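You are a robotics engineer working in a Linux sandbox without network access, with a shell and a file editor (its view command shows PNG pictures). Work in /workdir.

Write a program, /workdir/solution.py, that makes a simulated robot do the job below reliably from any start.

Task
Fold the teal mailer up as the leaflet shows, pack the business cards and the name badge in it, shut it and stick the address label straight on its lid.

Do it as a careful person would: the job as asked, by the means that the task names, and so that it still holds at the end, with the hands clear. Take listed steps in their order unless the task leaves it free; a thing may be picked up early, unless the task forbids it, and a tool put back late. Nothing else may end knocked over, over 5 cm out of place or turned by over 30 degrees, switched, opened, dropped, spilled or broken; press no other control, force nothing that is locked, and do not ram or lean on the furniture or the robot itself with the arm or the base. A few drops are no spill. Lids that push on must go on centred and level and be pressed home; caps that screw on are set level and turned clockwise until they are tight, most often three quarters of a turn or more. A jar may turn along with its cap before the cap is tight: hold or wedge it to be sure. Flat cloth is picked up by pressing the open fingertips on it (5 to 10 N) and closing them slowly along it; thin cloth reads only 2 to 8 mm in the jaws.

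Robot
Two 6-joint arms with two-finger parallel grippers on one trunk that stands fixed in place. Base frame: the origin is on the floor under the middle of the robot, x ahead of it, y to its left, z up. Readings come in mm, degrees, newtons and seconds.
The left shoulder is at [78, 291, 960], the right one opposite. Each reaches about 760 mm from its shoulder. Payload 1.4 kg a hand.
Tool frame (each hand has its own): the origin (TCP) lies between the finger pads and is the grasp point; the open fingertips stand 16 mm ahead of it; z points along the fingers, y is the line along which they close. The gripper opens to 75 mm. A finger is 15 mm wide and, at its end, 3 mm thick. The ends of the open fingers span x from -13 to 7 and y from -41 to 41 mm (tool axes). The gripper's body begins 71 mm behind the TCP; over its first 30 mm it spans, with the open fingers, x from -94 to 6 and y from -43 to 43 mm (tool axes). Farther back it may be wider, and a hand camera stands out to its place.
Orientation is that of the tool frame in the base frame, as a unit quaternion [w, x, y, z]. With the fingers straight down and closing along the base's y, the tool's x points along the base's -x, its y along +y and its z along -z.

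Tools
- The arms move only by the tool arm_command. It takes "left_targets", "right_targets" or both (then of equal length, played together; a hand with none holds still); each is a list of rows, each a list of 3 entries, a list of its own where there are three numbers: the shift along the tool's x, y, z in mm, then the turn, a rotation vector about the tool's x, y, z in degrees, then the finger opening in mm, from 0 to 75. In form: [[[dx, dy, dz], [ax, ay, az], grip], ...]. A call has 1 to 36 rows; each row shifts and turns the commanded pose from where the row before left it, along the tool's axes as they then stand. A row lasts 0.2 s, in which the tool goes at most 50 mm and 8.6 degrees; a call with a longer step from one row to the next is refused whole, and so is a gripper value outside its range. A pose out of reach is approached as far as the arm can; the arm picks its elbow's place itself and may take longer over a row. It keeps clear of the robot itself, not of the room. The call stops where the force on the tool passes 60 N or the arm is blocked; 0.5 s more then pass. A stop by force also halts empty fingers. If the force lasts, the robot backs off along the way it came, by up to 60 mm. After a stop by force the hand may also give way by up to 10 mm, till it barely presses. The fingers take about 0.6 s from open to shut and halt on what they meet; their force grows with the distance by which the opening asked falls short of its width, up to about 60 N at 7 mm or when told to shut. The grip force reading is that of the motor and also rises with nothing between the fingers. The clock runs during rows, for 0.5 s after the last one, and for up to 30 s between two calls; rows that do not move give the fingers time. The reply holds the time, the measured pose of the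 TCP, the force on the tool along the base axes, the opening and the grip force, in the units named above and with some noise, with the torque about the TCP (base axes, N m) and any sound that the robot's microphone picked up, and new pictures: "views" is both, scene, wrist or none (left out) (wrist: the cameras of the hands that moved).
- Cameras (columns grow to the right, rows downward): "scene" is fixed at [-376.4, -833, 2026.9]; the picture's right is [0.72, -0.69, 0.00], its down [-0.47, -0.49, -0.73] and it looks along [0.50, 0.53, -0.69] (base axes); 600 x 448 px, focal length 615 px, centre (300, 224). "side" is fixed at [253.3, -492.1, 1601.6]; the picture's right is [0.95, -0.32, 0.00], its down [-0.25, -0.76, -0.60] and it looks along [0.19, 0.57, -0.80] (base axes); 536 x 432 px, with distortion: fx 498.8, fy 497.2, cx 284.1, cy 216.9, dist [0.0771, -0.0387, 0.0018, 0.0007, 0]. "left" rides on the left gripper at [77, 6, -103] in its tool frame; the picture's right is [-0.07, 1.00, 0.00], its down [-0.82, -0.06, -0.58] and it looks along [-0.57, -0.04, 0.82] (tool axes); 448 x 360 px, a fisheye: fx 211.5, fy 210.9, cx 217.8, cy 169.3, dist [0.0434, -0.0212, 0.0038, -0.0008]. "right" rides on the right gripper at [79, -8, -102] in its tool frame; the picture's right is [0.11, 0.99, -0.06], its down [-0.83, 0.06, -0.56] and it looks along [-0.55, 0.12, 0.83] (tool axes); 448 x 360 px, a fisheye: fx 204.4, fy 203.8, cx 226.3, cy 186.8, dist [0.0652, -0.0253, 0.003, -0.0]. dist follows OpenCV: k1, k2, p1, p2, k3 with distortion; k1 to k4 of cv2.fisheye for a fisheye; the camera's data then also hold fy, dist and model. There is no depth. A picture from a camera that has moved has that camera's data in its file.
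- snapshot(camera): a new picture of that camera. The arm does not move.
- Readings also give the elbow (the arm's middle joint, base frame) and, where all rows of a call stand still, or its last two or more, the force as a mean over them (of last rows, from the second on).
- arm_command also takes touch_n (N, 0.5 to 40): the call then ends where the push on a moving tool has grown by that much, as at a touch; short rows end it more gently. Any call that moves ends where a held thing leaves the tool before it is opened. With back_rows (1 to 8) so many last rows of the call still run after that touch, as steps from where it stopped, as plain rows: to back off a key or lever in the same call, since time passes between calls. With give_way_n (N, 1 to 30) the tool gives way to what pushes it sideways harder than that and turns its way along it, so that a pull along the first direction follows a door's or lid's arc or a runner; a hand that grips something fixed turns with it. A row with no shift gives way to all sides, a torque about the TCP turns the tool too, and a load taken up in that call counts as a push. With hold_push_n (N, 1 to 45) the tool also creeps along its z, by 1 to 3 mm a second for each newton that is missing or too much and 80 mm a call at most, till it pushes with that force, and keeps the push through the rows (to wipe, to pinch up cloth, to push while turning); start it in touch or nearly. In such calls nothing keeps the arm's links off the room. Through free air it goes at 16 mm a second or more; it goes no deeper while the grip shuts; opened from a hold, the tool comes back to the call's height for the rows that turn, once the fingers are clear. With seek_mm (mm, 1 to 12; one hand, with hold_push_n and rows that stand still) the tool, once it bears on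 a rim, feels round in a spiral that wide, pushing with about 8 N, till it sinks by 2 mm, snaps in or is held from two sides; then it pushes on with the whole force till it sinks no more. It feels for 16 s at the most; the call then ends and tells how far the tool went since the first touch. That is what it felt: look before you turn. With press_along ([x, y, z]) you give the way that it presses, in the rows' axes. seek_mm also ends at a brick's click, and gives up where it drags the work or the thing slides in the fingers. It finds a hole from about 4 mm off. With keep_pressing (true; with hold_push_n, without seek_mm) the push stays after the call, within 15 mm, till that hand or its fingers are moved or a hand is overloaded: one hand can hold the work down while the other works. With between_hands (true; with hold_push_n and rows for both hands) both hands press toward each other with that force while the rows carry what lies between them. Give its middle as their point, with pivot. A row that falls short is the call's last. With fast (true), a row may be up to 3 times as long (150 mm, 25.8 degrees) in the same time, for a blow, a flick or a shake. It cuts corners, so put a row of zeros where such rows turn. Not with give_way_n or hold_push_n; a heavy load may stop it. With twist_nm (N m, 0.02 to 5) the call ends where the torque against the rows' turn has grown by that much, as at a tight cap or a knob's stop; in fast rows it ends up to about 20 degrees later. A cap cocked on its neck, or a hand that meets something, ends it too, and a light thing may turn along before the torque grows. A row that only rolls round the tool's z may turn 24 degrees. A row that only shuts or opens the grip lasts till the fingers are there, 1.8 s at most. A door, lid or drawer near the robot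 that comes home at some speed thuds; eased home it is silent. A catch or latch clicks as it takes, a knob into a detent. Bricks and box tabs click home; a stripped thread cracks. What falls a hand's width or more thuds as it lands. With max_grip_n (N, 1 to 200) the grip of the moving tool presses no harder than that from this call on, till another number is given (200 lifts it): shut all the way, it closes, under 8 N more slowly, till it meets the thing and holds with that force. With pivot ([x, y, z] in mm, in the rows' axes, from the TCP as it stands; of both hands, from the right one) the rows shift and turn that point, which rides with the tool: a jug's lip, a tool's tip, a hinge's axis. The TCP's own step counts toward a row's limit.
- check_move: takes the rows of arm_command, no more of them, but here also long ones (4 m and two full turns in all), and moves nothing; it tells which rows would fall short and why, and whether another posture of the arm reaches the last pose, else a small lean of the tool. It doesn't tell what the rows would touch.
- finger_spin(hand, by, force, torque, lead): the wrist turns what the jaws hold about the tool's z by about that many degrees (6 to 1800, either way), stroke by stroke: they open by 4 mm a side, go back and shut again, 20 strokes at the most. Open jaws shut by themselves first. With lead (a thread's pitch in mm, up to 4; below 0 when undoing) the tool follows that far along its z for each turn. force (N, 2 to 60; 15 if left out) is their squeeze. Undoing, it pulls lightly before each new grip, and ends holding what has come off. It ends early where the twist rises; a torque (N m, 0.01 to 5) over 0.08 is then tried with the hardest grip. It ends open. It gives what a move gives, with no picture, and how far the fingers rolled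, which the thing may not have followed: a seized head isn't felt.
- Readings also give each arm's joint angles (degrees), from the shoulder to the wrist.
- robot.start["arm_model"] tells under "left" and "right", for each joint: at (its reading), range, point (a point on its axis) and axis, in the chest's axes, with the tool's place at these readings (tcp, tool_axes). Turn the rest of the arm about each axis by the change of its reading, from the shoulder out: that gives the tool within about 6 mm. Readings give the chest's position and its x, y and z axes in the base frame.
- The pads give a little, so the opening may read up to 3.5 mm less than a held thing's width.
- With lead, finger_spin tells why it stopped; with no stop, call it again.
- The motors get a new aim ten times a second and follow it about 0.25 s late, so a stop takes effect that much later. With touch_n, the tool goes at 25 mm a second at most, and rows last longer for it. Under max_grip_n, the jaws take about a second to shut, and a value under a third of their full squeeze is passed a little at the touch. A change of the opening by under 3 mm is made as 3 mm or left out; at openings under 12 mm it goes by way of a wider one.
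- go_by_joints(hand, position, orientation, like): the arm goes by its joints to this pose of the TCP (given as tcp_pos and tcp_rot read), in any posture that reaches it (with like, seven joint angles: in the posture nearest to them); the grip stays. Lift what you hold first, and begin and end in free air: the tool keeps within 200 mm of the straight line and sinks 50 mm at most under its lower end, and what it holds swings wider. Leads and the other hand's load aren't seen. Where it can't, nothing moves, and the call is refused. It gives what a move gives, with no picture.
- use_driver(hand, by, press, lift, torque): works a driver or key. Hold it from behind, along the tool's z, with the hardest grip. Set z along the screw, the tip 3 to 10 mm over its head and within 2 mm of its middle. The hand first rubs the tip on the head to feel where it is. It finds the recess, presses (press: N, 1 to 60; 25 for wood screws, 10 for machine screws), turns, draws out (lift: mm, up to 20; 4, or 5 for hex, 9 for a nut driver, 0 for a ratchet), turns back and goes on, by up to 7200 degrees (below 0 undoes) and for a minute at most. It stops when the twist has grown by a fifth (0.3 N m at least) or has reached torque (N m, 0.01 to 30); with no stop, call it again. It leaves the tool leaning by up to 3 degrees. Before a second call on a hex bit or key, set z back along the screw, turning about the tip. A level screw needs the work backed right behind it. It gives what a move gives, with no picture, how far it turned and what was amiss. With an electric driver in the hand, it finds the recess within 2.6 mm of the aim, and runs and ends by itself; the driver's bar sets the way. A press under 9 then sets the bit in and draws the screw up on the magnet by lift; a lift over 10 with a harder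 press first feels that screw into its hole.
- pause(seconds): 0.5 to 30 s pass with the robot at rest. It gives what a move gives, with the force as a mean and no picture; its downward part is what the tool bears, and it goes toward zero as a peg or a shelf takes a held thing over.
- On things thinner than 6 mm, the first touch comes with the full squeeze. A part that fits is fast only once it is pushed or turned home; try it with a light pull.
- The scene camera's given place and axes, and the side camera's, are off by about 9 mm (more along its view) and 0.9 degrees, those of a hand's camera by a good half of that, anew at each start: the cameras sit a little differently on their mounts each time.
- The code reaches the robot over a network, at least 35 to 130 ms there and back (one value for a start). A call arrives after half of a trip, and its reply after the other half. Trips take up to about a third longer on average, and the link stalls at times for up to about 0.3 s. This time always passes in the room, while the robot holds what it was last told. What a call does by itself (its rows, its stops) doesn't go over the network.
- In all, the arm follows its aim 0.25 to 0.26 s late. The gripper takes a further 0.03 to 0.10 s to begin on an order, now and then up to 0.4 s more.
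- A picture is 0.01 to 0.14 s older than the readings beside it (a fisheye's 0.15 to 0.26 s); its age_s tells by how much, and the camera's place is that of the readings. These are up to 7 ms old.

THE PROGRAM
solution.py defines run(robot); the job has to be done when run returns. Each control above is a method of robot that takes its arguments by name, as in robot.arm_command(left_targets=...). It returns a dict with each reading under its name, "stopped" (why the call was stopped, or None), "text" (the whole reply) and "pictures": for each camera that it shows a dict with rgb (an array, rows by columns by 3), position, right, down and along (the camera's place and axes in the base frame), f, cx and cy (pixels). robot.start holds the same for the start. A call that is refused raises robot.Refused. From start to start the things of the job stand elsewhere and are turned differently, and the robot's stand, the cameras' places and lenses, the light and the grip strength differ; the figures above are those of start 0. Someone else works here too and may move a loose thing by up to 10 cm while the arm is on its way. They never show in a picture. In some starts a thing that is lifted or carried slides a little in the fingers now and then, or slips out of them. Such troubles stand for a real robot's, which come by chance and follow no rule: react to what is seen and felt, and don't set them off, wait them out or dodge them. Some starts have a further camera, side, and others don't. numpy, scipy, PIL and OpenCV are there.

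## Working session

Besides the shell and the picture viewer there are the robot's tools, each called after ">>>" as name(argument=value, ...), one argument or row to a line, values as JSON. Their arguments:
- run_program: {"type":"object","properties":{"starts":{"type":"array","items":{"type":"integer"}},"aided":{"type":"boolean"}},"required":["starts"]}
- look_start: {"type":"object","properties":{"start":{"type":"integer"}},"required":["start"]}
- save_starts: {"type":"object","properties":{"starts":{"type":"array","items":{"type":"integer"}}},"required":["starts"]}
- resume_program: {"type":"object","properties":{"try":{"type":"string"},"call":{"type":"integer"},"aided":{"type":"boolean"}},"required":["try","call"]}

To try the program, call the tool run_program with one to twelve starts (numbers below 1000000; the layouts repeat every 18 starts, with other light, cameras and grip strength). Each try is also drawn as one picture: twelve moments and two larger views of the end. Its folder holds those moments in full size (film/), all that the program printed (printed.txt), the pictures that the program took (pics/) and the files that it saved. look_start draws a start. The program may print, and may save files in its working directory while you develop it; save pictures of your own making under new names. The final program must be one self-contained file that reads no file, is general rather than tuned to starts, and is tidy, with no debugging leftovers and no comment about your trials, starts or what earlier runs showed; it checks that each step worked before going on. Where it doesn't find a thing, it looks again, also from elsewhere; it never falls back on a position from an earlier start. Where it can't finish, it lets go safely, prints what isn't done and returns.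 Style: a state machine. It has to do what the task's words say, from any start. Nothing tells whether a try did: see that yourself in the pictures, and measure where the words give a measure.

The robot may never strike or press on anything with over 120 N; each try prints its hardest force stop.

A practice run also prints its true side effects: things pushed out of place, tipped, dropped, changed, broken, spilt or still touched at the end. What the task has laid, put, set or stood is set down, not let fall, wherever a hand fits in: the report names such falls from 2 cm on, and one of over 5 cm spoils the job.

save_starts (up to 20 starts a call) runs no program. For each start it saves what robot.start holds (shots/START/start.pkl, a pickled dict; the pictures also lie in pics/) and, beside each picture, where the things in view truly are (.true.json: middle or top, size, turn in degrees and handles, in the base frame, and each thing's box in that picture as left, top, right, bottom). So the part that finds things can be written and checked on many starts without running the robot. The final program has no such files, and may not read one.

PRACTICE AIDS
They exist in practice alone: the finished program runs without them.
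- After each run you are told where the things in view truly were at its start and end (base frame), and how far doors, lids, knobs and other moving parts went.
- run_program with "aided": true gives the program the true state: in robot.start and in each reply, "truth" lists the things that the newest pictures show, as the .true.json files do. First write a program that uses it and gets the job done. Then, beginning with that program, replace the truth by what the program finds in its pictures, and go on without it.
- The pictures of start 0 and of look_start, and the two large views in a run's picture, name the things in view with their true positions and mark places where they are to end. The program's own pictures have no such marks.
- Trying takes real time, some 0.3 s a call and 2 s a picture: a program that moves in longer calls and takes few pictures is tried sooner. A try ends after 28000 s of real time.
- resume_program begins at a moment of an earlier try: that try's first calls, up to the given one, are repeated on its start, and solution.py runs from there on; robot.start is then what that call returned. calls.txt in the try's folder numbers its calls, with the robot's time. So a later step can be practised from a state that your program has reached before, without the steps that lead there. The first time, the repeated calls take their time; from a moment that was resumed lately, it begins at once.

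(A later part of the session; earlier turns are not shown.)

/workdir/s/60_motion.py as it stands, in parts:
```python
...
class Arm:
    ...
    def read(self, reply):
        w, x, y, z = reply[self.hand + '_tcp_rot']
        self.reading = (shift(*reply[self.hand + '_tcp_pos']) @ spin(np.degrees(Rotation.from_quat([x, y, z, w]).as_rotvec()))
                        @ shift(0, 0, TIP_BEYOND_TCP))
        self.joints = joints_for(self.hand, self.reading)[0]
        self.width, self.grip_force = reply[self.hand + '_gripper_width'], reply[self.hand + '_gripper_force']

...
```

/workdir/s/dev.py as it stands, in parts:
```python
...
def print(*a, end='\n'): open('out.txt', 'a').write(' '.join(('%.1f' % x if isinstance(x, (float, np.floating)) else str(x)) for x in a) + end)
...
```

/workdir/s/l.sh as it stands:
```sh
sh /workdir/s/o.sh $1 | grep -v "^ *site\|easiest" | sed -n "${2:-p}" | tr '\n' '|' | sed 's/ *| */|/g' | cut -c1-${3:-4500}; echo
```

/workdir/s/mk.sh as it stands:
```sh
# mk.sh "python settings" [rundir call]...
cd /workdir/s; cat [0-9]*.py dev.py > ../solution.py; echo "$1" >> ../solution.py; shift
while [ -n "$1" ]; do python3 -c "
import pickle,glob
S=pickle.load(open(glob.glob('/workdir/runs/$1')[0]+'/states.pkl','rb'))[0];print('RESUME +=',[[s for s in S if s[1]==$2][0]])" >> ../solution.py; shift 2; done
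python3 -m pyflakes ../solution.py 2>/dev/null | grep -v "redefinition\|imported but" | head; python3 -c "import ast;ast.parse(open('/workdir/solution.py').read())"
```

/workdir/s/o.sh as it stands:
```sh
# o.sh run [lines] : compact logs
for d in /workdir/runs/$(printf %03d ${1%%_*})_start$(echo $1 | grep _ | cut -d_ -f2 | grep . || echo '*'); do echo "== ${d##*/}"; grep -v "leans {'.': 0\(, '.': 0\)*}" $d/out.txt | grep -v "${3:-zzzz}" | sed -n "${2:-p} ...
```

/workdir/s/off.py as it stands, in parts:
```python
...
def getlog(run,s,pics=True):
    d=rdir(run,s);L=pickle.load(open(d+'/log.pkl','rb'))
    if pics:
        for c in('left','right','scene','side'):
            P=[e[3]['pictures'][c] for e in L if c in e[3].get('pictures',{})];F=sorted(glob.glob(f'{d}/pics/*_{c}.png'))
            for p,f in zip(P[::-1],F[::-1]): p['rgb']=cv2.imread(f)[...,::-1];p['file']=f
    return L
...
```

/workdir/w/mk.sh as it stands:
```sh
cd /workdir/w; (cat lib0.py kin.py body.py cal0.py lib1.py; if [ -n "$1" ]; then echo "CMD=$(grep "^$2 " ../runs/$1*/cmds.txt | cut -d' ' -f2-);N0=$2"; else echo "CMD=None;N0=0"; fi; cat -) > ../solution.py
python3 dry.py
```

>>> run_program(
  starts=[16,13,10,0,12,4],
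  aided=true,
)

```text
start 16: the program ran to its end; ended at 855 s after 356 calls; force stops 0; side effects: none; picture: runs/083_start16/film.png
truly, at the start (base frame, mm): teal mailer middle [382.0, -102.0, 749.0], turned -94.0 degrees; business cards middle [408.0, -388.0, 757.0], turned -72.0 degrees; teal mailer inside top [386.0, -102.0, 750.0], turned -94.0 degrees; name badge middle [514.0, -302.0, 756.0], turned -98.0 degrees; address label middle [452.0, 235.0, 823.0], turned -63.0 degrees; teal mailer left front ear middle [309.0, 27.0, 749.0], turned to -0.0 degrees (shut 90.0, open 0.0); teal mailer right wall top middle [370.0, -262.0, 749.0], turned to 0.0 degrees (shut 90.0, open 0.0); teal mailer right inner wall middle [368.0, -293.0, 749.0], turned to 0.0 degrees (shut 90.0, open 0.0); teal mailer right front ear middle [291.0, -218.0, 749.0], turned to -0.0 degrees (shut 90.0, open 0.0); teal mailer right outer wall middle [373.0, -231.0, 749.0], turned to 0.0 degrees (shut 90.0, open 0.0); teal mailer front wall middle [299.0, -95.0, 749.0], turned to 0.0 degrees (shut 90.0, open 0.0); teal mailer left outer wall middle [392.0, 28.0, 749.0], turned to 0.0 degrees (shut 90.0, open 0.0); teal mailer left wall top middle [394.0, 59.0, 749.0], turned to 0.0 degrees (shut 90.0, open 0.0); teal mailer right back ear middle [456.0, -230.0, 749.0], turned to 0.0 degrees (shut 90.0, open 0.0); teal mailer left inner wall middle [397.0, 90.0, 749.0], turned to 0.0 degrees (shut 90.0, open 0.0); teal mailer left back ear middle [474.0, 14.0, 749.0], turned to 0.0 degrees (shut 90.0, open 0.0)
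truly, at the end (base frame, mm): teal mailer middle [349.0, 7.0, 751.0], turned -83.0 degrees; business cards middle [538.0, -432.0, 757.0], turned -15.0 degrees; teal mailer inside top [353.0, 8.0, 752.0], turned -83.0 degrees; name badge middle [338.0, -414.0, 756.0], turned 158.0 degrees; address label middle [452.0, 235.0, 823.0], turned -63.0 degrees; teal mailer left front ear middle [276.0, 122.0, 780.0], turned to -9.2 degrees (shut 90.0, open 0.0); teal mailer right front ear middle [304.0, -121.0, 780.0], turned to -9.2 degrees (shut 90.0, open 0.0); teal mailer left outer wall middle [334.0, 136.0, 751.0], turned to 0.0 degrees (shut 90.0, open 0.0); teal mailer front wall middle [294.0, 1.0, 781.0], turned to 87.3 degrees (shut 90.0, open 0.0); teal mailer left wall top middle [330.0, 168.0, 751.0], turned to -0.4 degrees (shut 90.0, open 0.0); teal mailer left back ear middle [416.0, 139.0, 750.0], turned to 1.3 degrees (shut 90.0, open 0.0); teal mailer left inner wall middle [327.0, 198.0, 751.0], turned to 0.4 degrees (shut 90.0, open 0.0); teal mailer right outer wall middle [364.0, -122.0, 751.0], turned to 0.3 degrees (shut 90.0, open 0.0); teal mailer right wall top middle [368.0, -153.0, 751.0], turned to 0.3 degrees (shut 90.0, open 0.0); teal mailer right inner wall middle [371.0, -183.0, 751.0], turned to 0.3 degrees (shut 90.0, open 0.0); teal mailer right back ear middle [445.0, -105.0, 749.0], turned to -0.0 degrees (shut 90.0, open 0.0)
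truly, parts that move: teal mailer left front ear turns from 90 (shut) to 0 (open) degrees: -0 at the start, -21.5 to 0.2 on the way, -9.2 at the end; teal mailer right wall top turns from 90 (shut) to 0 (open) degrees: 0 at the start, -0.1 to 0.4 on the way, 0.3 at the end; teal mailer right inner wall turns from 90 (shut) to 0 (open) degrees: 0 at the start, -0.1 to 0.5 on the way, 0.3 at the end; teal mailer right front ear turns from 90 (shut) to 0 (open) degrees: -0 at the start, -21.5 to -0 on the way, -9.2 at the end; teal mailer right outer wall turns from 90 (shut) to 0 (open) degrees: 0 at the start, 0 to 0.6 on the way, 0.3 at the end; teal mailer front wall turns from 90 (shut) to 0 (open) degrees: 0 at the start, 0 to 146.8 on the way, 87.3 at the end; teal mailer left outer wall turns from 90 (shut) to 0 (open) degrees: 0 at the start, -0.5 to 3.2 on the way, 0 at the end; teal mailer left wall top turns from 90 (shut) to 0 (open) degrees: 0 at the start, -0.4 to 3.2 on the way, -0.4 at the end

start 13: the program ran to its end; ended at 433 s after 235 calls; force stops 0; side effects: none; picture: runs/083_start13/film.png
truly, at the start (base frame, mm): teal mailer middle [425.0, 39.0, 751.0], turned 134.0 degrees; business cards middle [621.0, -413.0, 759.0], turned 14.0 degrees; teal mailer inside top [422.0, 36.0, 752.0], turned 134.0 degrees; name badge middle [422.0, -337.0, 758.0], turned -51.0 degrees; address label middle [456.0, 261.0, 825.0], turned -99.0 degrees; name slat middle [386.0, -547.0, 766.0], turned -88.0 degrees; name slat middle [420.0, -529.0, 766.0], turned -88.0 degrees; name slat middle [456.0, -544.0, 766.0], turned -88.0 degrees; teal mailer right inner wall middle [292.0, 178.0, 751.0], turned to 0.0 degrees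 (shut 90.0, open 0.0); label feeder middle [500.0, 254.0, 788.0], turned -99.0 degrees; slat holder middle [474.0, -543.0, 757.0], turned -88.0 degrees; name slat middle [491.0, -543.0, 766.0], turned -88.0 degrees; teal mailer right front ear middle [400.0, 185.0, 751.0], turned to -0.0 degrees (shut 90.0, open 0.0); teal mailer right wall top middle [314.0, 156.0, 751.0], turned to 0.0 degrees (shut 90.0, open 0.0); teal mailer right outer wall middle [335.0, 133.0, 751.0], turned to 0.0 degrees (shut 90.0, open 0.0); name slat middle [527.0, -541.0, 766.0], turned -88.0 degrees
truly, at the end (base frame, mm): teal mailer middle [491.0, 34.0, 751.0], turned -153.0 degrees; business cards middle [621.0, -413.0, 759.0], turned 14.0 degrees; teal mailer inside top [493.0, 30.0, 752.0], turned -153.0 degrees; name badge middle [482.0, -380.0, 758.0], turned -11.0 degrees; address label middle [456.0, 261.0, 825.0], turned -98.0 degrees; teal mailer right lid wing middle [465.0, -168.0, 751.0], turned to 0.7 degrees (shut 90.0, open 0.0); teal mailer right back ear middle [419.0, -95.0, 751.0], turned to 0.1 degrees (shut 90.0, open 0.0); teal mailer front wall middle [454.0, 109.0, 751.0], turned to -0.1 degrees (shut 90.0, open 0.0); teal mailer lid middle [566.0, -115.0, 751.0], turned to 0.0 degrees (shut 90.0, open 0.0); teal mailer back wall middle [529.0, -41.0, 751.0], turned to 0.0 degrees (shut 90.0, open 0.0); teal mailer right front ear middle [345.0, 53.0, 751.0], turned to 0.1 degrees (shut 90.0, open 0.0); teal mailer right outer wall middle [375.0, -24.0, 751.0], turned to -0.0 degrees (shut 90.0, open 0.0); teal mailer tuck flap middle [602.0, -186.0, 751.0], turned to 0.2 degrees (shut 90.0, open 0.0); teal mailer right wall top middle [347.0, -38.0,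 751.0], turned to 0.0 degrees (shut 90.0, open 0.0); teal mailer left front ear middle [564.0, 163.0, 751.0], turned to -0.0 degrees (shut 90.0, open 0.0); teal mailer left outer wall middle [608.0, 92.0, 751.0], turned to -0.0 degrees (shut 90.0, open 0.0)
truly, parts that move: teal mailer right inner wall turns from 90 (shut) to 0 (open) degrees: 0 at the start, 0 to 0 on the way, -0 at the end; teal mailer right front ear turns from 90 (shut) to 0 (open) degrees: -0 at the start, -0 to 0.1 on the way, 0.1 at the end; teal mailer right wall top turns from 90 (shut) to 0 (open) degrees: 0 at the start, 0 to 0.3 on the way, 0 at the end; teal mailer right outer wall turns from 90 (shut) to 0 (open) degrees: 0 at the start, 0 to 0 on the way, -0 at the end; teal mailer left lid wing turns from 90 (shut) to 0 (open) degrees: 0 at the start, 0 to 0.2 on the way, 0.2 at the end; teal mailer tuck flap turns from 90 (shut) to 0 (open) degrees: -0 at the start, -0 to 0.2 on the way, 0.2 at the end; teal mailer front wall turns from 90 (shut) to 0 (open) degrees: 0 at the start, -0.2 to 0 on the way, -0.1 at the end; teal mailer right back ear turns from 90 (shut) to 0 (open) degrees: 0 at the start, 0 to 0.1 on the way, 0.1 at the end

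start 10: the program ran to its end; ended at 806 s after 342 calls; force stops 0; side effects: none; picture: runs/083_start10/film.png
truly, at the start (base frame, mm): teal mailer middle [409.0, 124.0, 760.0], turned -37.0 degrees; business cards middle [565.0, -170.0, 769.0], turned 87.0 degrees; teal mailer inside top [411.0, 127.0, 761.0], turned -37.0 degrees; name badge middle [459.0, -226.0, 767.0], turned -128.0 degrees; address label middle [327.0, 411.0, 835.0], turned -78.0 degrees; teal mailer front wall middle [359.0, 56.0, 760.0], turned to 0.0 degrees (shut 90.0, open 0.0); teal mailer left front ear middle [262.0, 130.0, 760.0], turned to -0.0 degrees (shut 90.0, open 0.0); teal mailer left outer wall middle [305.0, 201.0, 760.0], turned to 0.0 degrees (shut 90.0, open 0.0); teal mailer left wall top middle [279.0, 220.0, 760.0], turned to 0.0 degrees (shut 90.0, open 0.0); teal mailer left inner wall middle [255.0, 238.0, 760.0], turned to 0.0 degrees (shut 90.0, open 0.0); teal mailer left back ear middle [360.0, 263.0, 760.0], turned to 0.0 degrees (shut 90.0, open 0.0); teal mailer right front ear middle [458.0, -16.0, 760.0], turned to -0.0 degrees (shut 90.0, open 0.0); teal mailer back wall middle [459.0, 191.0, 760.0], turned to -0.0 degrees (shut 90.0, open 0.0); teal mailer left lid wing middle [418.0, 327.0, 760.0], turned to 0.0 degrees (shut 90.0, open 0.0); teal mailer right outer wall middle [513.0, 46.0, 760.0], turned to 0.0 degrees (shut 90.0, open 0.0); teal mailer lid middle [508.0, 258.0, 760.0], turned to -0.0 degrees (shut 90.0, open 0.0)
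truly, at the end (base frame, mm): teal mailer middle [347.0, -14.0, 761.0], turned -89.0 degrees; business cards middle [553.0, -310.0, 769.0], turned -1.0 degrees; teal mailer inside top [351.0, -14.0, 762.0], turned -89.0 degrees; name badge middle [465.0, -237.0, 767.0], turned -126.0 degrees; address label middle [327.0, 411.0, 835.0], turned -78.0 degrees; teal mailer left front ear middle [284.0, 107.0, 788.0], turned to -8.8 degrees (shut 90.0, open 0.0); teal mailer front wall middle [290.0, -15.0, 789.0], turned to 87.1 degrees (shut 90.0, open 0.0); teal mailer right front ear middle [290.0, -138.0, 788.0], turned to -8.8 degrees (shut 90.0, open 0.0); teal mailer left outer wall middle [344.0, 116.0, 761.0], turned to -0.5 degrees (shut 90.0, open 0.0); teal mailer left wall top middle [343.0, 147.0, 760.0], turned to 0.1 degrees (shut 90.0, open 0.0); teal mailer left back ear middle [427.0, 110.0, 762.0], turned to 1.3 degrees (shut 90.0, open 0.0); teal mailer left inner wall middle [343.0, 178.0, 760.0], turned to 0.3 degrees (shut 90.0, open 0.0); teal mailer right outer wall middle [350.0, -144.0, 761.0], turned to 0.8 degrees (shut 90.0, open 0.0); teal mailer right wall top middle [351.0, -175.0, 761.0], turned to 0.0 degrees (shut 90.0, open 0.0); teal mailer back wall middle [431.0, -12.0, 762.0], turned to 2.0 degrees (shut 90.0, open 0.0); teal mailer right inner wall middle [351.0, -206.0, 762.0], turned to 0.4 degrees (shut 90.0, open 0.0)
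truly, parts that move: teal mailer front wall turns from 90 (shut) to 0 (open) degrees: 0 at the start, 0 to 146.5 on the way, 87.1 at the end; teal mailer left front ear turns from 90 (shut) to 0 (open) degrees: -0 at the start, -20.8 to -0 on the way, -8.8 at the end; teal mailer left outer wall turns from 90 (shut) to 0 (open) degrees: 0 at the start, -0.5 to 3.2 on the way, -0.5 at the end; teal mailer left wall top turns from 90 (shut) to 0 (open) degrees: 0 at the start, -0.1 to 2.9 on the way, 0.1 at the end; teal mailer left inner wall turns from 90 (shut) to 0 (open) degrees: 0 at the start, 0 to 2.9 on the way, 0.3 at the end; teal mailer left back ear turns from 90 (shut) to 0 (open) degrees: 0 at the start, -0.5 to 1.4 on the way, 1.3 at the end; teal mailer right front ear turns from 90 (shut) to 0 (open) degrees: -0 at the start, -20.8 to 0.3 on the way, -8.8 at the end; teal mailer back wall turns from 90 (shut) to 0 (open) degrees: -0 at the start, -0 to 5.5 on the way, 2 at the end

start 0: the program ran to its end; ended at 402 s after 221 calls; force stops 0; side effects: none; picture: runs/083_start0/film.png
truly, at the start (base frame, mm): teal mailer middle [529.0, 61.0, 751.0], turned 86.0 degrees; business cards middle [401.0, -236.0, 759.0], turned -143.0 degrees; teal mailer inside top [525.0, 62.0, 752.0], turned 86.0 degrees; name badge middle [709.0, -113.0, 758.0], turned -91.0 degrees; address label middle [389.0, 375.0, 825.0], turned -94.0 degrees; teal mailer left lid wing middle [354.0, -42.0, 751.0], turned to 0.0 degrees (shut 90.0, open 0.0); teal mailer tuck flap middle [283.0, 76.0, 751.0], turned to -0.0 degrees (shut 90.0, open 0.0); teal mailer right lid wing middle [368.0, 186.0, 751.0], turned to 0.0 degrees (shut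 90.0, open 0.0); teal mailer lid middle [363.0, 72.0, 751.0], turned to -0.0 degrees (shut 90.0, open 0.0); teal mailer left back ear middle [439.0, -56.0, 751.0], turned to 0.0 degrees (shut 90.0, open 0.0); teal mailer right back ear middle [454.0, 189.0, 751.0], turned to 0.0 degrees (shut 90.0, open 0.0); teal mailer back wall middle [445.0, 67.0, 751.0], turned to -0.0 degrees (shut 90.0, open 0.0); teal mailer left outer wall middle [521.0, -68.0, 751.0], turned to -0.0 degrees (shut 90.0, open 0.0); teal mailer left wall top middle [519.0, -100.0, 751.0], turned to 0.0 degrees (shut 90.0, open 0.0); teal mailer left inner wall middle [517.0, -130.0, 751.0], turned to 0.0 degrees (shut 90.0, open 0.0); label feeder middle [433.0, 372.0, 787.0], turned -94.0 degrees
truly, at the end (base frame, mm): teal mailer middle [446.0, 28.0, 751.0], turned 15.0 degrees; business cards middle [543.0, -257.0, 759.0], turned -175.0 degrees; teal mailer inside top [445.0, 32.0, 752.0], turned 15.0 degrees; name badge middle [381.0, -617.0, 758.0], turned 135.0 degrees; address label middle [389.0, 375.0, 825.0], turned -94.0 degrees; teal mailer lid middle [403.0, 189.0, 751.0], turned to 0.0 degrees (shut 90.0, open 0.0); teal mailer tuck flap middle [382.0, 266.0, 751.0], turned to -0.0 degrees (shut 90.0, open 0.0); teal mailer back wall middle [424.0, 109.0, 751.0], turned to -0.0 degrees (shut 90.0, open 0.0); teal mailer right lid wing middle [512.0, 220.0, 751.0], turned to 0.9 degrees (shut 90.0, open 0.0); label feeder middle [433.0, 372.0, 787.0], turned -94.0 degrees; teal mailer right back ear middle [543.0, 140.0, 751.0], turned to 0.5 degrees (shut 90.0, open 0.0); teal mailer left lid wing middle [292.0, 161.0, 751.0], turned to -0.1 degrees (shut 90.0, open 0.0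); teal mailer left outer wall middle [321.0, -6.0, 751.0], turned to -0.0 degrees (shut 90.0, open 0.0); teal mailer left front ear middle [350.0, -84.0, 751.0], turned to 0.1 degrees (shut 90.0, open 0.0); teal mailer left wall top middle [291.0, -14.0, 751.0], turned to -0.9 degrees (shut 90.0, open 0.0); teal mailer left back ear middle [306.0, 75.0, 751.0], turned to -0.0 degrees (shut 90.0, open 0.0)
truly, parts that move: teal mailer left lid wing turns from 90 (shut) to 0 (open) degrees: 0 at the start, -0.1 to 0 on the way, -0.1 at the end; teal mailer tuck flap turns from 90 (shut) to 0 (open) degrees: -0 at the start, -0 to -0 on the way, -0 at the end; teal mailer right lid wing turns from 90 (shut) to 0 (open) degrees: 0 at the start, 0 to 0.9 on the way, 0.9 at the end; teal mailer lid turns from 90 (shut) to 0 (open) degrees: -0 at the start, -0 to -0 on the way, 0 at the end; teal mailer left back ear turns from 90 (shut) to 0 (open) degrees: 0 at the start, 0 to 0 on the way, -0 at the end; teal mailer right back ear turns from 90 (shut) to 0 (open) degrees: 0 at the start, 0 to 0.5 on the way, 0.5 at the end; teal mailer back wall turns from 90 (shut) to 0 (open) degrees: -0 at the start, -0 to -0 on the way, -0 at the end; teal mailer left outer wall turns from 90 (shut) to 0 (open) degrees: -0 at the start, -0 to -0 on the way, -0 at the end

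start 12: the program ran to its end; ended at 872 s after 366 calls; force stops 0; side effects: none; picture: runs/083_start12/film.png
truly, at the start (base frame, mm): teal mailer middle [423.0, -19.0, 758.0], turned -85.0 degrees; business cards middle [555.0, -256.0, 767.0], turned -146.0 degrees; teal mailer inside top [427.0, -19.0, 759.0], turned -85.0 degrees; name badge middle [410.0, -282.0, 765.0], turned 55.0 degrees; address label middle [616.0, 239.0, 833.0], turned -124.0 degrees; name slat middle [331.0, -508.0, 774.0], turned -96.0 degrees; name slat middle [369.0, -512.0, 774.0], turned -96.0 degrees; teal mailer left front ear middle [331.0, 96.0, 758.0], turned to -0.0 degrees (shut 90.0, open 0.0); name slat middle [407.0, -516.0, 774.0], turned -96.0 degrees; teal mailer front wall middle [340.0, -26.0, 758.0], turned to 0.0 degrees (shut 90.0, open 0.0); slat holder middle [426.0, -518.0, 764.0], turned -96.0 degrees; name slat middle [445.0, -520.0, 774.0], turned -96.0 degrees; teal mailer left outer wall middle [412.0, 111.0, 758.0], turned to 0.0 degrees (shut 90.0, open 0.0); teal mailer left wall top middle [409.0, 142.0, 758.0], turned to 0.0 degrees (shut 90.0, open 0.0); teal mailer left inner wall middle [407.0, 172.0, 758.0], turned to 0.0 degrees (shut 90.0, open 0.0); name slat middle [483.0, -525.0, 774.0], turned -96.0 degrees
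truly, at the end (base frame, mm): teal mailer middle [350.0, 40.0, 759.0], turned -98.0 degrees; business cards middle [587.0, -365.0, 767.0], turned 173.0 degrees; teal mailer inside top [354.0, 39.0, 760.0], turned -98.0 degrees; name badge middle [455.0, -351.0, 765.0], turned -7.0 degrees; address label middle [616.0, 239.0, 833.0], turned -124.0 degrees; teal mailer left front ear middle [306.0, 169.0, 785.0], turned to -9.3 degrees (shut 90.0, open 0.0); teal mailer right front ear middle [274.0, -73.0, 788.0], turned to -9.3 degrees (shut 90.0, open 0.0); teal mailer front wall middle [294.0, 48.0, 788.0], turned to 87.3 degrees (shut 90.0, open 0.0); teal mailer left outer wall middle [367.0, 169.0, 758.0], turned to 0.6 degrees (shut 90.0, open 0.0); teal mailer right outer wall middle [333.0, -89.0, 761.0], turned to 0.7 degrees (shut 90.0, open 0.0); teal mailer right wall top middle [329.0, -120.0, 762.0], turned to 1.3 degrees (shut 90.0, open 0.0); teal mailer left wall top middle [371.0, 200.0, 758.0], turned to -0.3 degrees (shut 90.0, open 0.0); teal mailer right inner wall middle [325.0, -150.0, 764.0], turned to 1.3 degrees (shut 90.0, open 0.0); teal mailer right back ear middle [416.0, -92.0, 761.0], turned to 0.5 degrees (shut 90.0, open 0.0); teal mailer left back ear middle [448.0, 151.0, 759.0], turned to 1.2 degrees (shut 90.0, open 0.0); teal mailer left inner wall middle [375.0, 230.0, 758.0], turned to 0.3 degrees (shut 90.0, open 0.0)
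truly, parts that move: teal mailer left front ear turns from 90 (shut) to 0 (open) degrees: -0 at the start, -21.8 to -0 on the way, -9.3 at the end; teal mailer front wall turns from 90 (shut) to 0 (open) degrees: 0 at the start, 0 to 146.9 on the way, 87.3 at the end; teal mailer left outer wall turns from 90 (shut) to 0 (open) degrees: 0 at the start, 0 to 3.3 on the way, 0.6 at the end; teal mailer left wall top turns from 90 (shut) to 0 (open) degrees: 0 at the start, -0.3 to 3 on the way, -0.3 at the end; teal mailer left inner wall turns from 90 (shut) to 0 (open) degrees: 0 at the start, 0 to 2.9 on the way, 0.3 at the end; teal mailer right front ear turns from 90 (shut) to 0 (open) degrees: -0 at the start, -21.8 to -0 on the way, -9.3 at the end; teal mailer right inner wall turns from 90 (shut) to 0 (open) degrees: 0 at the start, 0 to 1.3 on the way, 1.3 at the end; teal mailer right wall top turns from 90 (shut) to 0 (open) degrees: 0 at the start, 0 to 1.3 on the way, 1.3 at the end

start 4: the program ran to its end; ended at 832 s after 353 calls; force stops 0; side effects: none; picture: runs/083_start4/film.png
truly, at the start (base frame, mm): teal mailer middle [520.0, 123.0, 744.0], turned 138.0 degrees; business cards middle [620.0, -277.0, 753.0], turned 52.0 degrees; teal mailer inside top [518.0, 120.0, 745.0], turned 138.0 degrees; name badge middle [436.0, -241.0, 751.0], turned -79.0 degrees; address label middle [640.0, 306.0, 818.0], turned -50.0 degrees; teal mailer right back ear middle [374.0, 143.0, 744.0], turned to 0.0 degrees (shut 90.0, open 0.0); teal mailer right lid wing middle [323.0, 73.0, 744.0], turned to 0.0 degrees (shut 90.0, open 0.0); teal mailer right inner wall middle [377.0, 251.0, 744.0], turned to 0.0 degrees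 (shut 90.0, open 0.0); teal mailer right wall top middle [400.0, 230.0, 744.0], turned to 0.0 degrees (shut 90.0, open 0.0); teal mailer right outer wall middle [423.0, 210.0, 744.0], turned to 0.0 degrees (shut 90.0, open 0.0); teal mailer lid middle [409.0, -1.0, 744.0], turned to -0.0 degrees (shut 90.0, open 0.0); teal mailer back wall middle [464.0, 60.0, 744.0], turned to -0.0 degrees (shut 90.0, open 0.0); teal mailer tuck flap middle [356.0, -61.0, 744.0], turned to -0.0 degrees (shut 90.0, open 0.0); teal mailer right front ear middle [483.0, 266.0, 744.0], turned to -0.0 degrees (shut 90.0, open 0.0); name slat middle [517.0, -468.0, 760.0], turned -83.0 degrees; teal mailer front wall middle [576.0, 186.0, 744.0], turned to 0.0 degrees (shut 90.0, open 0.0)
truly, at the end (base frame, mm): teal mailer middle [423.0, 28.0, 745.0], turned -101.0 degrees; business cards middle [555.0, -301.0, 753.0], turned 0.0 degrees; teal mailer inside top [427.0, 27.0, 746.0], turned -101.0 degrees; name badge middle [449.0, -265.0, 751.0], turned -100.0 degrees; address label middle [640.0, 306.0, 818.0], turned -50.0 degrees; teal mailer left front ear middle [387.0, 160.0, 771.0], turned to -9.1 degrees (shut 90.0, open 0.0); teal mailer front wall middle [368.0, 39.0, 773.0], turned to 87.3 degrees (shut 90.0, open 0.0); teal mailer right front ear middle [341.0, -80.0, 773.0], turned to -9.1 degrees (shut 90.0, open 0.0); teal mailer left outer wall middle [448.0, 156.0, 744.0], turned to 0.4 degrees (shut 90.0, open 0.0); teal mailer right outer wall middle [398.0, -100.0, 745.0], turned to -0.9 degrees (shut 90.0, open 0.0); teal mailer right back ear middle [481.0, -108.0, 746.0], turned to 0.6 degrees (shut 90.0, open 0.0); teal mailer right wall top middle [392.0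, -130.0, 745.0], turned to 0.1 degrees (shut 90.0, open 0.0); teal mailer left wall top middle [454.0, 186.0, 744.0], turned to -0.2 degrees (shut 90.0, open 0.0); teal mailer left back ear middle [527.0, 132.0, 745.0], turned to 1.1 degrees (shut 90.0, open 0.0); teal mailer right inner wall middle [386.0, -161.0, 745.0], turned to -0.0 degrees (shut 90.0, open 0.0); teal mailer back wall middle [506.0, 12.0, 745.0], turned to 1.0 degrees (shut 90.0, open 0.0)
truly, parts that move: teal mailer right back ear turns from 90 (shut) to 0 (open) degrees: 0 at the start, -2.7 to 1.1 on the way, 0.6 at the end; teal mailer right lid wing turns from 90 (shut) to 0 (open) degrees: 0 at the start, -27.3 to 10.2 on the way, -4.8 at the end; teal mailer right inner wall turns from 90 (shut) to 0 (open) degrees: 0 at the start, 0 to 1.2 on the way, -0 at the end; teal mailer right wall top turns from 90 (shut) to 0 (open) degrees: 0 at the start, 0 to 1.1 on the way, 0.1 at the end; teal mailer right outer wall turns from 90 (shut) to 0 (open) degrees: 0 at the start, -0.9 to 0.6 on the way, -0.9 at the end; teal mailer lid turns from 90 (shut) to 0 (open) degrees: -0 at the start, -0 to 3.5 on the way, 1.1 at the end; teal mailer back wall turns from 90 (shut) to 0 (open) degrees: -0 at the start, -0.2 to 3.7 on the way, 1 at the end; teal mailer tuck flap turns from 90 (shut) to 0 (open) degrees: -0 at the start, -0 to 2.2 on the way, 0.8 at the end
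```

```bash
cd /workdir/s && sh l.sh 083 '1,$' 1500; cat 76_shove.py
```

```text
# ------------------------------------------------------------------------- sliding the flat blank

# Inside corners of the blank's outline: where a fingertip sits, and where it comes down beside it.
NOOKS = np.array([[(s * x, y, 0) for x, y in nook] for s in (-1, 1) for nook in
                  (((151, -59.5), (166, -71)), ((151, 59.5), (166, 73)), ((113, 116), (138, 125)), ((92, 222), (108, 232)))])
NOOK_PAIRS = np.array([pair for a, b in ((0, 1), (1, 0), (2, 2), (0, 2), (2, 0), (0, 3), (3, 0)) for pair in ((a, b + 4), (b + 4, a))])
RIM = EDGE_POINTS[::5]


def pushing(hand, points):
    """Poses for shut fingertips on the bench, as upright as the reach allows."""
    out = points - SHOULDER[hand]
    tilt = np.interp(norm(out[..., :2], axis=-1), (250, 450, 680), (-10, 6, 48))
    return shift(*np.moveaxis(points, -1, 0)) @ turn(Z, atan(out[..., Y], out[..., X])) @ turn(Y, 180 - tilt) @ shift(-3, 0, 0)


class Slider:
    """Moves the flat blank with two fingertips, set into opposite inside corners of its outline."""
    BEARING, SQUEEZE, DRAG = 1.8, 0.8, 1.4

    def __init__(self, worker):
        self.worker, self.hands, self.bench = worker, worker.hands, worker.bench

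    def hardship(self, poses):
        """For each of these poses of the blank: the cost of passing it, and the room at each pair of corners."""
        bench, ground = self.bench, GRID + [0, 0, self.bench.height + 5]

        def on_map(values, points):
            return sample(values, ((points[..., :2] - GRID[0, 0, :2]) / CELL)[..., ::-1], values.min())

        fixed = bench.distance(ground, (MAILER,) + ITEMS)
        rim, nooks, landings = carry(poses, RIM), carry(poses, NOOKS[:, 0]), carry(poses, NOOKS[:, 1])
        rooms = [(nooks[:, NOOK_PAIRS[:, 0], Y] - nooks[:, NOOK_PAIRS[:, 1], Y] - 110) / 3]
        for k, hand in enumerate(HANDS):
            room = np.min([fixed - 40, bench.inset(ground) - 26, 655 - norm((ground - SHOULDER[hand])[..., :2], axis=-1)], 0)
            rooms.append(np.minimum(on_map(room, nooks), on_map(room, landings))[:, NOOK_PAIRS[:, k]])
        return (1 + 0.02 * np.maximum(28 - on_map(fixed, rim).min(1), 0) ** 2
                + 0.03 * np.clip(25 - on_map(bench.distance(ground, (MAILER,)), rim).min(1), 0, 25)
                + np.maximum(90 - bench.inset(place(poses @ shift(*BLANK_BALANCE))), 0)), np.float32(np.min(rooms, 0))

    def path(self, goal):
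        """Poses of the blank, from where it lies to the goal."""
        axes = np.arange(300, 641, 20.0), np.arange(-340, 341, 20.0), np.arange(0, 360, 10.0)
        states = np.stack(np.meshgrid(*axes, indexing='ij'), -1)
        index, states = np.arange(states.size // 3).reshape(states.shape[:3]), states.reshape(-1, 3)

        def poses_of(states):
            return shift(states[:, 0], states[:, 1], place(goal)[Z]) @ turn(Z, states[:, 2]) @ inv(shift(*BLANK_MIDDLE))

        def lengths(steps):
            return norm(np.c_[steps[:, :2], 2.8 * wrap(steps[:, 2])], axis=1)

        hardship, rooms = (np.concatenate(parts) for parts in zip(*(self.hardship(poses_of(part)) for part in np.array_split(states, 12))))
        sources = np.tile(index.ravel(), 27)
        targets = np.concatenate([np.roll(index, step, (0, 1, 2)).ravel() for step in itertools.product((-1, 0, 1), repeat=3)])
        spans = lengths(states[targets] - states[sources])
        costs = spans * (hardship[sources] + hardship[targets] + np.maximum(-np.minimum(rooms[sources], rooms[targets]).max(1), 0))
        graph = csr_matrix((costs[spans < 50], (sources[spans < 50], targets[spans < 50])))
        ends = np.array([np.r_[place(pose @ shift(*BLANK_MIDDLE))[:2], yaw_of(pose)] for pose in (self.bench.mailer.pose, goal)])
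        first, last = (lengths(states - end).argmin() for end in ends)
        toward = csgraph.dijkstra(graph, indices=last, return_predecessors=True)[1]
        chain = [first]
        while chain[-1] != last:
            chain.append(toward[chain[-1]])
        course = np.vstack([ends[:1], states[chain[1:-1]], ends[1:]])
        course[:, 2] = np.unwrap(course[:, 2], period=360)
        for _ in range(3):
            course[1:-1] = (course[:-2] + course[1:-1] + course[2:]) / 3
        return poses_of(course)

    def stroke(self, path):
        """For the pair of corners that follows the path farthest: each hand's poses, from its landing on."""
        options = []
        for pair in NOOK_PAIRS:
            tracks = {hand: pushing(hand, np.vstack([carry(path[0], NOOKS[nook, 1:]), carry(path, NOOKS[nook, :1])[:, 0]]) - UP)
                      for hand, nook in zip(HANDS, pair)}
            rooms = [sphere_gap(*(body_spheres(hand, joints_for(hand, tracks[hand])[0], 0, True) for hand in HANDS)) - 25]
            for hand, poses in tracks.items():
                rooms += [20 - self.worker.strains(hand, shift(0, 0, 5) @ poses, 0, (MAILER,)), self.bench.inset(place(poses)) - 10]
            room = np.minimum.accumulate(np.min(rooms, 0))
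            options.append(((room > 0).sum(), room[room > 0].sum(), tracks))
        count, _, tracks = max(options, key=lambda option: option[:2])
        if count < 3:
            raise Setback('the blank offers the fingertips no hold')
        return {hand: poses[:count] for hand, poses in tracks.items()}

    def slide(self, path):
        hands, tracks = self.hands, self.stroke(path)
        for hand in HANDS:
            hands.make_way(hand, shift(0, 0, 35) @ tracks[hand][0])
        for hand in sorted(HANDS, key=lambda hand: SIDE[hand] * place(tracks[hand][0])[Y]):
            hands.go(hand, shift(0, 0, 35) @ tracks[hand][0], 0)
        hands.together({hand: [Way(poses[0]), Way(poses[0], force=down(self.BEARING))] for hand, poses in tracks.items()})
        urge = {hand: np.zeros(3) for hand in HANDS}
        count = len(tracks[LEFT])
        for k in list(range(1, count)) + [count - 1] * 2:
            inward = {hand: unit(place(tracks[OTHER[hand]][k] - tracks[hand][k])) for hand in HANDS}
            hands.together({hand: [Way(poses[k], 0, urge[hand] + down(self.BEARING) + self.SQUEEZE * inward[hand]
                                       + self.DRAG * unit(place(poses[k] - poses[k - 1])), 9)] for hand, poses in tracks.items()})
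            lags = {hand: place(tracks[hand][k] - hands[hand].pose) * [1, 1, 0] for hand in HANDS}
            caged = np.clip(np.mean([lags[hand] @ inward[hand] for hand in HANDS]), -5, 5)
            for hand in HANDS:
                urge[hand] = np.clip(urge[hand] + 0.07 * (lags[hand] - caged * inward[hand]), -2.5, 2.5)
        hands.together({hand: [Way(poses[-1]), Way(shift(*(8 * UP - 6 * inward[hand])) @ poses[-1]),
                               Way(shift(*(50 * UP - 10 * inward[hand])) @ poses[-1], speed=20)] for hand, poses in tracks.items()})
        self.bench.mailer = self.bench.mailer.moved(path[count - 2])

sed: -e expression #1, char 3: missing command
/workdir/s/o.sh: line 2: printf: 083: invalid octal number
grep: /workdir/runs/000_start*/out.txt: No such file or directory
```

```bash
cd /workdir/s && cat l.sh o.sh; sh l.sh 83 '1,$p' 1500
```

```text
sh /workdir/s/o.sh $1 | grep -v "^ *site\|easiest" | sed -n "${2:-p}" | tr '\n' '|' | sed 's/ *| */|/g' | cut -c1-${3:-4500}; echo
# o.sh run [lines] : compact logs
for d in /workdir/runs/$(printf %03d ${1%%_*})_start$(echo $1 | grep _ | cut -d_ -f2 | grep . || echo '*'); do echo "== ${d##*/}"; grep -v "leans {'.': 0\(, '.': 0\)*}" $d/out.txt | grep -v "${3:-zzzz}" | sed -n "${2:-p}" | cut -c1-170 | sed 's/  */ /g;s/\. / /g;s/\.\]/]/g' ; done
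== 083_start0|#0 t0 survey|M 527,59,752/86 edge [309.7 527.4 750.9] 0.2|#144 t223 lay_out_blank|aside business cards [ 545 -260 768.9] 1.1 48.2|~#162 name badge [ 615 -136 758] -95 0|~#168 name badge [ 540 -181 758] -97 0|aside name badge [ 380 -620 766.9] 0.3 41.4|T 445,25,752/15|T 444,25,752/15|#205 t370 lay_out_blank|lay_out_blank: the blank offers the fingertips no hold|#205 t370 lay_out_blank|T 444,25,752/15|lay_out_blank: the blank offers the fingertips no hold|#209 t375 lay_out_blank|T 444,25,752/15 rfe=4|lay_out_blank: the blank offers the fingertips no hold|#213 t383 lay_out_blank|T 444,25,752/15|lay_out_blank: the blank offers the fingertips no hold|#217 t393 lay_out_blank|T 444,25,752/15 li=-5|M [-0.1 -0.6 -0.5] ?0.00 lw=6|lay_out_blank: the blank offers the fingertips no hold|Not finished: stopped at the step "lay_out_blank".|#221 t402 real 354 cpu 55|== 083_start10|#0 t0 survey|M 410,126,762/-36 edge [225.5 502 760.8] 4.0|#146 t238 lay_out_blank|aside business cards [ 590 -275 778.8] 1.3 55.6|T 343,23,762/-85|#175 t311 lay_out_blank|T 344,28,762/-84 fr=69|#192 t368 lay_out_blank|#192 t368 fold_front|T 396,24,762/-90|T 397,26,762/-90 fr=87 lfe=-9 rfe=-9|#217 t438 fold_front|#217 t438 fold_back|leans {'l': -6, 'r': 0}|T 387,10,762/-90|#238 t505 fold_back|~#250 name badge [ 465 -237 767] -126 0|T 376,-20,763/-86|#258 t566 fold_back|~#262 business cards [ 660 -252 769] 1 0|fold_back: the business cards moved|#263 t580 fold_back|T 376,-20,763/-86|aside business cards 
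```

```bash
cd /workdir/s && sh l.sh 83_10 '24,$p' 900; sh l.sh 83_13 '3,12p' 500;  sh l.sh 83_16 '3,$p' 1300; sh l.sh 83_4 '3,$p' 1300; python3 -c "
exec(open('offd.py').read())
for e in getlog(83,16,False):
    if 212<e[0]<262: print(e[0],e[1][:3],''.join(k[0] for k in e[2] if 'targ' in k),len(next((v for k,v in e[2].items() if 'targ' in k),[])),end='|')
"
```

```text
 T 376,-20,763/-86|aside business cards [ 560 -305 778.8] 20.7 28.5|T 365,-10,762/-87|#302 t683 fold_back|T 358,-24,762/-86 rw=5|#322 t744 fold_back|T 349,-12,763/-88 rw=-1|Not finished: stopped at the step "fold_back".|#342 t806 real 781 cpu 53|

 M 425,40,753/134 edge [235.9 414.6 751.6] 2.3|#144 t230 lay_out_blank|T 451,18,753/143|#157 t275 lay_out_blank|~#165 name badge [ 427 -347 758] -59 0|~#166 name badge [ 435 -361 758] -73 0|T 429,-41,753/169|T 429,-41,753/169|#177 t308 lay_out_blank|aside name badge [ 620 -305 767.6] 2.8 50.3|

 M 386,-96,748/-94 edge [291.3 387.3 747.2] -4.5|#144 t227 lay_out_blank|aside business cards [ 545 -425 765.2] -1.4 53.8|aside name badge [ 350 -410 763.2] 2.4 47.6|T 356,25,748/-96|#181 t322 lay_out_blank|T 356,29,748/-95 fr=69|#196 t379 lay_out_blank|#196 t379 fold_front|T 356,29,748/-95 fr=88 lfe=-9 rfe=-9|#210 t425 fold_front|#210 t425 fold_back|T 364,0,748/-82 lfe=0|T 351,9,748/-84 lfe=-9|#239 t506 fold_back|T 337,21,748/-85|#260 t569 fold_back|T 321,30,748/-88|#279 t631 fold_back|T 367,0,748/-81|leans {'r': -6, 'l': 0}|T 357,10,748/-79|#305 t710 fold_back|T 333,12,749/-83|#326 t772 fold_back|T 364,0,750/-82 ba=4|T 352,12,749/-83|Not finished: stopped at the step "fold_back".|#356 t855 real 850 cpu 51|

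 M 524,118,746/138 edge [298.3 474.4 744.4] 6.8|#145 t230 lay_out_blank|aside name badge [ 470 -305 760.4] -2.2 54.3|!#153 stop row 5 (right hand): the held thing left the tool|lay_out_blank: the right hand does not hold what it should|#154 t274 lay_out_blank|T 524,118,746/138|T 523,85,746/-177|#174 t312 lay_out_blank|~#189 name badge [ 446 -262 751] -96 0|T 446,-8,746/-88|#196 t351 lay_out_blank|T 447,-7,746/-87 fr=69|#210 t404 lay_out_blank|#210 t404 fold_front|T 447,-6,746/-87 fr=88 lfe=-9 rfe=-9|#223 t448 fold_front|#223 t448 fold_back|leans {'r': -12, 'l': 0}|T 435,8,746/-84|#246 t511 fold_back|leans {'r': -12, 'l': 0}|T 424,23,745/-82|#267 t574 fold_back|leans {'r': -12, 'l': 0}|T 410,37,746/-80|#286 t635 fold_back|T 452,-2,746/-98|fold_back: the business cards moved|#301 t670 fold_back|T 451,-2,746/-98|M [ 0.1 0.7 -0.1] ?0.00 lfe=-1|aside business cards [ 560 -305 762.4] 23.4 26.9|T 439,12,746/-100|#335 t772 fold_back|T 426,23,746/-101 rw=-5|Not finished: stopped at the step "fold_back".|#353 t832 real 818 cpu 58|

213 arm l 5|214 arm l 8|215 arm l 20|216 sna  0|217 arm r 6|218 sna  0|219 arm l 20|220 arm l 9|221 arm r 12|222 arm r 1|223 arm r 1|224 arm r 6|225 arm l 3|226 arm r 11|227 arm l 3|228 arm l 8|229 arm l 8|230 arm l 1|231 arm l 10|232 arm r 35|233 pau  0|234 arm r 19|235 arm l 9|236 arm l 17|237 sna  0|238 arm r 11|239 sna  0|240 arm l 17|241 arm l 1|242 arm l 9|243 arm r 14|244 arm r 1|245 arm r 6|246 arm l 3|247 arm r 11|248 arm l 3|249 arm l 8|250 arm l 8|251 arm l 1|252 arm l 10|253 arm r 35|254 pau  0|255 arm r 19|256 arm l 9|257 arm l 16|258 sna  0|259 arm r 13|260 sna  0|261 arm l 16|
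```

```bash
cd /workdir/s && ls ../runs/076_start5 ; grep -n -A26 "^def lift_lid_script" ../runs/076_start5/*.py | cut -c1-170 | head -40; cat sh.py tr.py
```

```text
calls.txt
film
film.png
log.pkl
out.txt
pics
printed.txt
solution.py
states.pkl
1281:def lift_lid_script(hand, mailer):
1282-    """One hand tips the blank up by its front wall, so that the other gets under the flap and raises it."""
1283-    other, s = OTHER[hand], SIDE[hand]
1284-    wall = on_front_wall(other, mailer['front'])
1285-    tipped = shift(-s * 220, 0, 3) @ turn(Y, -s * 7.5) @ shift(s * 220, 0, 0) @ wall
1286-    hold, leave = hold_down(other, 55, -5, 40)
1287-    return (pinch(other, wall)
1288-            + [Step(hand, [Way(under_flap(hand, 8, 122, 70))], True),
1289-               Step(hand, [Way(under_flap(hand, 8, 122))]),
1290-               Step(other, [Way(tipped, speed=9)], width=ONE_WALL),
1291-               Step(hand, [Way(under_flap(hand, 8)), Way(under_flap(hand, 20), speed=9)]),
1292-               Step(other, [Way(wall, speed=9)])]
1293-            + unpinch(other, wall) + hold
1294-            + [Step(hand, [Way(under_flap(hand, a), speed=16) for a in range(28, 89, 12)], rest=6),
1295-               Step(hand, [Way(under_flap(hand, a), speed=20) for a in (70, 50, 30)] + [Way(under_flap(hand, 30, 125))], folds={'back': 40})]
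1296-            + leave)
1297-
1298-
1299-def back_script(hand, mailer, peak=None):
1300-    """A fingertip tips the lid forward; with a peak it then slides down to the back wall and bends that over."""
1301-    def at(angle, radius=188, push=0.0, x=60):
1302-        return Way(under_flap(hand, angle, x, 0, radius), 0, down(push), 20 - 3 * push)
1303-
1304-    hold, leave = hold_down(OTHER[hand], 192, 5, 66, down(18))
1305-    start = max(mailer['back'] + 0.7 * mailer['lid'] - 10, 9)
1306-    tipping = [at(start, x=135)] + [at(a) for a in np.linspace(start, 102, 7)]
1307-    away = [at(80, 175), at(65), at(65, x=135)]
# sh.py run start cam scale cols crop calls...
from off import *
run,s,cam,sc,cols,crop=sys.argv[1:7];L=getlog(int(run),int(s));C=[]
for a in sys.argv[7:]: C+=list(range(*map(int,a.split(':')))) if ':' in a else [int(a)]
ims=[]
for e in L:
    for c,p in e[3].get('pictures',{}).items():
        if e[0] in C and (c==cam or cam=='hand' and c in HANDS):
            im=p['rgb']
            if crop[0]=='@':
                *xyz,r=map(float,crop[1:].split(','));v=View(p,1);u=v.project(np.array(xyz));r*=p['f']/norm(place(v.pose)-xyz);im=cv2.resize(cv2.getRectSubPix(np.ascontiguousarray(im),(int(2*r),int(1.6*r)),tuple(u)),(200,160),interpolation=cv2.INTER_CUBIC)
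            elif crop!='-': x0,y0,x1,y1=map(int,crop.split(','));im=im[y0:y1,x0:x1]
            im=np.uint8(255*(im/max(np.percentile(im,99.5),1)).clip(0,1)**.7)
            im=cv2.resize(im,None,fx=float(sc),fy=float(sc),interpolation=cv2.INTER_CUBIC);cv2.putText(im,str(e[0]),(2,12),0,.45,(255,255,0));ims.append(im)
tile(ims,int(cols))
# tr.py run start 'panel,panel' [a:b] : true centres (mailer frame at first sight) per picture call
exec(open('/workdir/s/offd.py').read())
L=getlog(int(sys.argv[1]),int(sys.argv[2]),False);N=sys.argv[3].split(',');a,b=map(int,(sys.argv[4] if len(sys.argv)>4 else '0:99999').split(':'));F=None;last=None;T={}
for n,name,k,r,_ in L:
    T.update({t['name']:t for t in r.get('truth',[])})
    if not(a<=n<=b) or 'teal mailer' not in T or 'pictures' not in r: continue
    if F is None: F=inv(shift(*T['teal mailer']['centre'])@turn(Z,T['teal mailer']['yaw']))
    o=' '.join('%s %d,%d,%d'%(SHORT(p),*carry(F,[t['centre']])[0].round())+('/%d'%t['now'] if 'now' in t else '') for p in N for t in [T.get(TN.get(p,p))] if t)
    if o!=last: print(n,o)
    last=o
```

```bash
cd /workdir/s && sh mk.sh "VERBOSE=1;LIMIT=1;CAMS=('scene','own','other')" 083_start16 239
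```

```text
(no output)
```

>>> resume_program(
  try="083_start16",
  call=239,
  aided=true,
)

```text
start 16: the program ran to its end; ended at 571 s after 54 calls; force stops 0; side effects: none; picture: runs/084_start16/film.png
truly, at the start (base frame, mm): teal mailer middle [382.0, -102.0, 749.0], turned -94.0 degrees; business cards middle [408.0, -388.0, 757.0], turned -72.0 degrees; teal mailer inside top [386.0, -102.0, 750.0], turned -94.0 degrees; name badge middle [514.0, -302.0, 756.0], turned -98.0 degrees; address label middle [452.0, 235.0, 823.0], turned -63.0 degrees; teal mailer left front ear middle [309.0, 27.0, 749.0], turned to -0.0 degrees (shut 90.0, open 0.0); teal mailer right wall top middle [370.0, -262.0, 749.0], turned to 0.0 degrees (shut 90.0, open 0.0); teal mailer right inner wall middle [368.0, -293.0, 749.0], turned to 0.0 degrees (shut 90.0, open 0.0); teal mailer right front ear middle [291.0, -218.0, 749.0], turned to -0.0 degrees (shut 90.0, open 0.0); teal mailer right outer wall middle [373.0, -231.0, 749.0], turned to 0.0 degrees (shut 90.0, open 0.0); teal mailer front wall middle [299.0, -95.0, 749.0], turned to 0.0 degrees (shut 90.0, open 0.0); teal mailer left outer wall middle [392.0, 28.0, 749.0], turned to 0.0 degrees (shut 90.0, open 0.0); teal mailer left wall top middle [394.0, 59.0, 749.0], turned to 0.0 degrees (shut 90.0, open 0.0); teal mailer right back ear middle [456.0, -230.0, 749.0], turned to 0.0 degrees (shut 90.0, open 0.0); teal mailer left inner wall middle [397.0, 90.0, 749.0], turned to 0.0 degrees (shut 90.0, open 0.0); teal mailer left back ear middle [474.0, 14.0, 749.0], turned to 0.0 degrees (shut 90.0, open 0.0)
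truly, at the end (base frame, mm): teal mailer middle [333.0, 15.0, 749.0], turned -86.0 degrees; business cards middle [538.0, -432.0, 757.0], turned -15.0 degrees; teal mailer inside top [337.0, 15.0, 750.0], turned -86.0 degrees; name badge middle [338.0, -414.0, 756.0], turned 158.0 degrees; address label middle [452.0, 235.0, 823.0], turned -63.0 degrees; teal mailer left front ear middle [265.0, 133.0, 776.0], turned to -9.2 degrees (shut 90.0, open 0.0); teal mailer right front ear middle [282.0, -111.0, 776.0], turned to -9.2 degrees (shut 90.0, open 0.0); teal mailer front wall middle [277.0, 11.0, 778.0], turned to 87.2 degrees (shut 90.0, open 0.0); teal mailer left outer wall middle [324.0, 145.0, 749.0], turned to 0.1 degrees (shut 90.0, open 0.0); teal mailer left wall top middle [322.0, 176.0, 749.0], turned to -0.4 degrees (shut 90.0, open 0.0); teal mailer left back ear middle [407.0, 143.0, 749.0], turned to 1.2 degrees (shut 90.0, open 0.0); teal mailer right outer wall middle [343.0, -115.0, 749.0], turned to 0.6 degrees (shut 90.0, open 0.0); teal mailer left inner wall middle [320.0, 207.0, 749.0], turned to 0.3 degrees (shut 90.0, open 0.0); teal mailer right wall top middle [345.0, -146.0, 750.0], turned to 0.2 degrees (shut 90.0, open 0.0); teal mailer back wall middle [417.0, 21.0, 749.0], turned to 0.1 degrees (shut 90.0, open 0.0); teal mailer right inner wall middle [347.0, -177.0, 751.0], turned to 0.3 degrees (shut 90.0, open 0.0)
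truly, parts that move: teal mailer left front ear turns from 90 (shut) to 0 (open) degrees: -0 at the start, -21.5 to 0.2 on the way, -9.2 at the end; teal mailer right wall top turns from 90 (shut) to 0 (open) degrees: 0 at the start, 0 to 0.4 on the way, 0.2 at the end; teal mailer right inner wall turns from 90 (shut) to 0 (open) degrees: 0 at the start, 0 to 0.5 on the way, 0.3 at the end; teal mailer right front ear turns from 90 (shut) to 0 (open) degrees: -0 at the start, -21.5 to -0 on the way, -9.2 at the end; teal mailer right outer wall turns from 90 (shut) to 0 (open) degrees: 0 at the start, 0 to 0.7 on the way, 0.6 at the end; teal mailer front wall turns from 90 (shut) to 0 (open) degrees: 0 at the start, 0 to 146.8 on the way, 87.2 at the end; teal mailer left outer wall turns from 90 (shut) to 0 (open) degrees: 0 at the start, 0 to 3.3 on the way, 0.1 at the end; teal mailer left wall top turns from 90 (shut) to 0 (open) degrees: 0 at the start, -0.4 to 3.2 on the way, -0.4 at the end
```

```bash
cd /workdir/s && sh l.sh 84 && python3 sh.py 84 16 hand 0.6 4 0,0,448,300 249:266
```

```text
== 084_start16|#239 t506 fold_back|.244 l e-1,1,-1 w1.4 M0,1/1/0 lfe=-9 rfe=-9|.250 r e0,1,0 w0.0 M0,1/1/0 lfe=-9|.254 r e0,2,4 w0.0 M0,1/1/0 lfe=-9|.258 l e-2,0,-1 w1.4 M-2,-1/0/8 fr=86 lfe=-9|.262 r e6,8,3 w0.0 M-5,-10/0/7 ba=3 lfe=-9 rw=-25|.266 l e-6,-7,-2 w1.4 M-5,-8/1/8 fr=100 ba=3 lfe=-9 rw=-11|.270 l e-2,-1,-2 w26.4 M-12,-7/-1/9 ba=3 lfe=-9 rw=-9|.276 l e-2,-1,3 w60.4 M-14,-12/-2/9 lfe=-9 lo=3 lt=3 rw=-9|.280 r e7,-8,-14 w0.0 M-12,-12/-2/0 lfe=-9 rfe=-9|.285 r e0,0,0 w0.0 M-12,-12/-2/0 fr=87 ba=0 lfe=-9|.289 l e0,-1,0 w60.4 M-12,-12/-2/0 fr=87 ba=0 lfe=-9|T 336,20,748/-85 fr=87 lfe=-9 rfe=-9|#293 t571 fold_back|#293 t571 real 80 cpu 3|
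```

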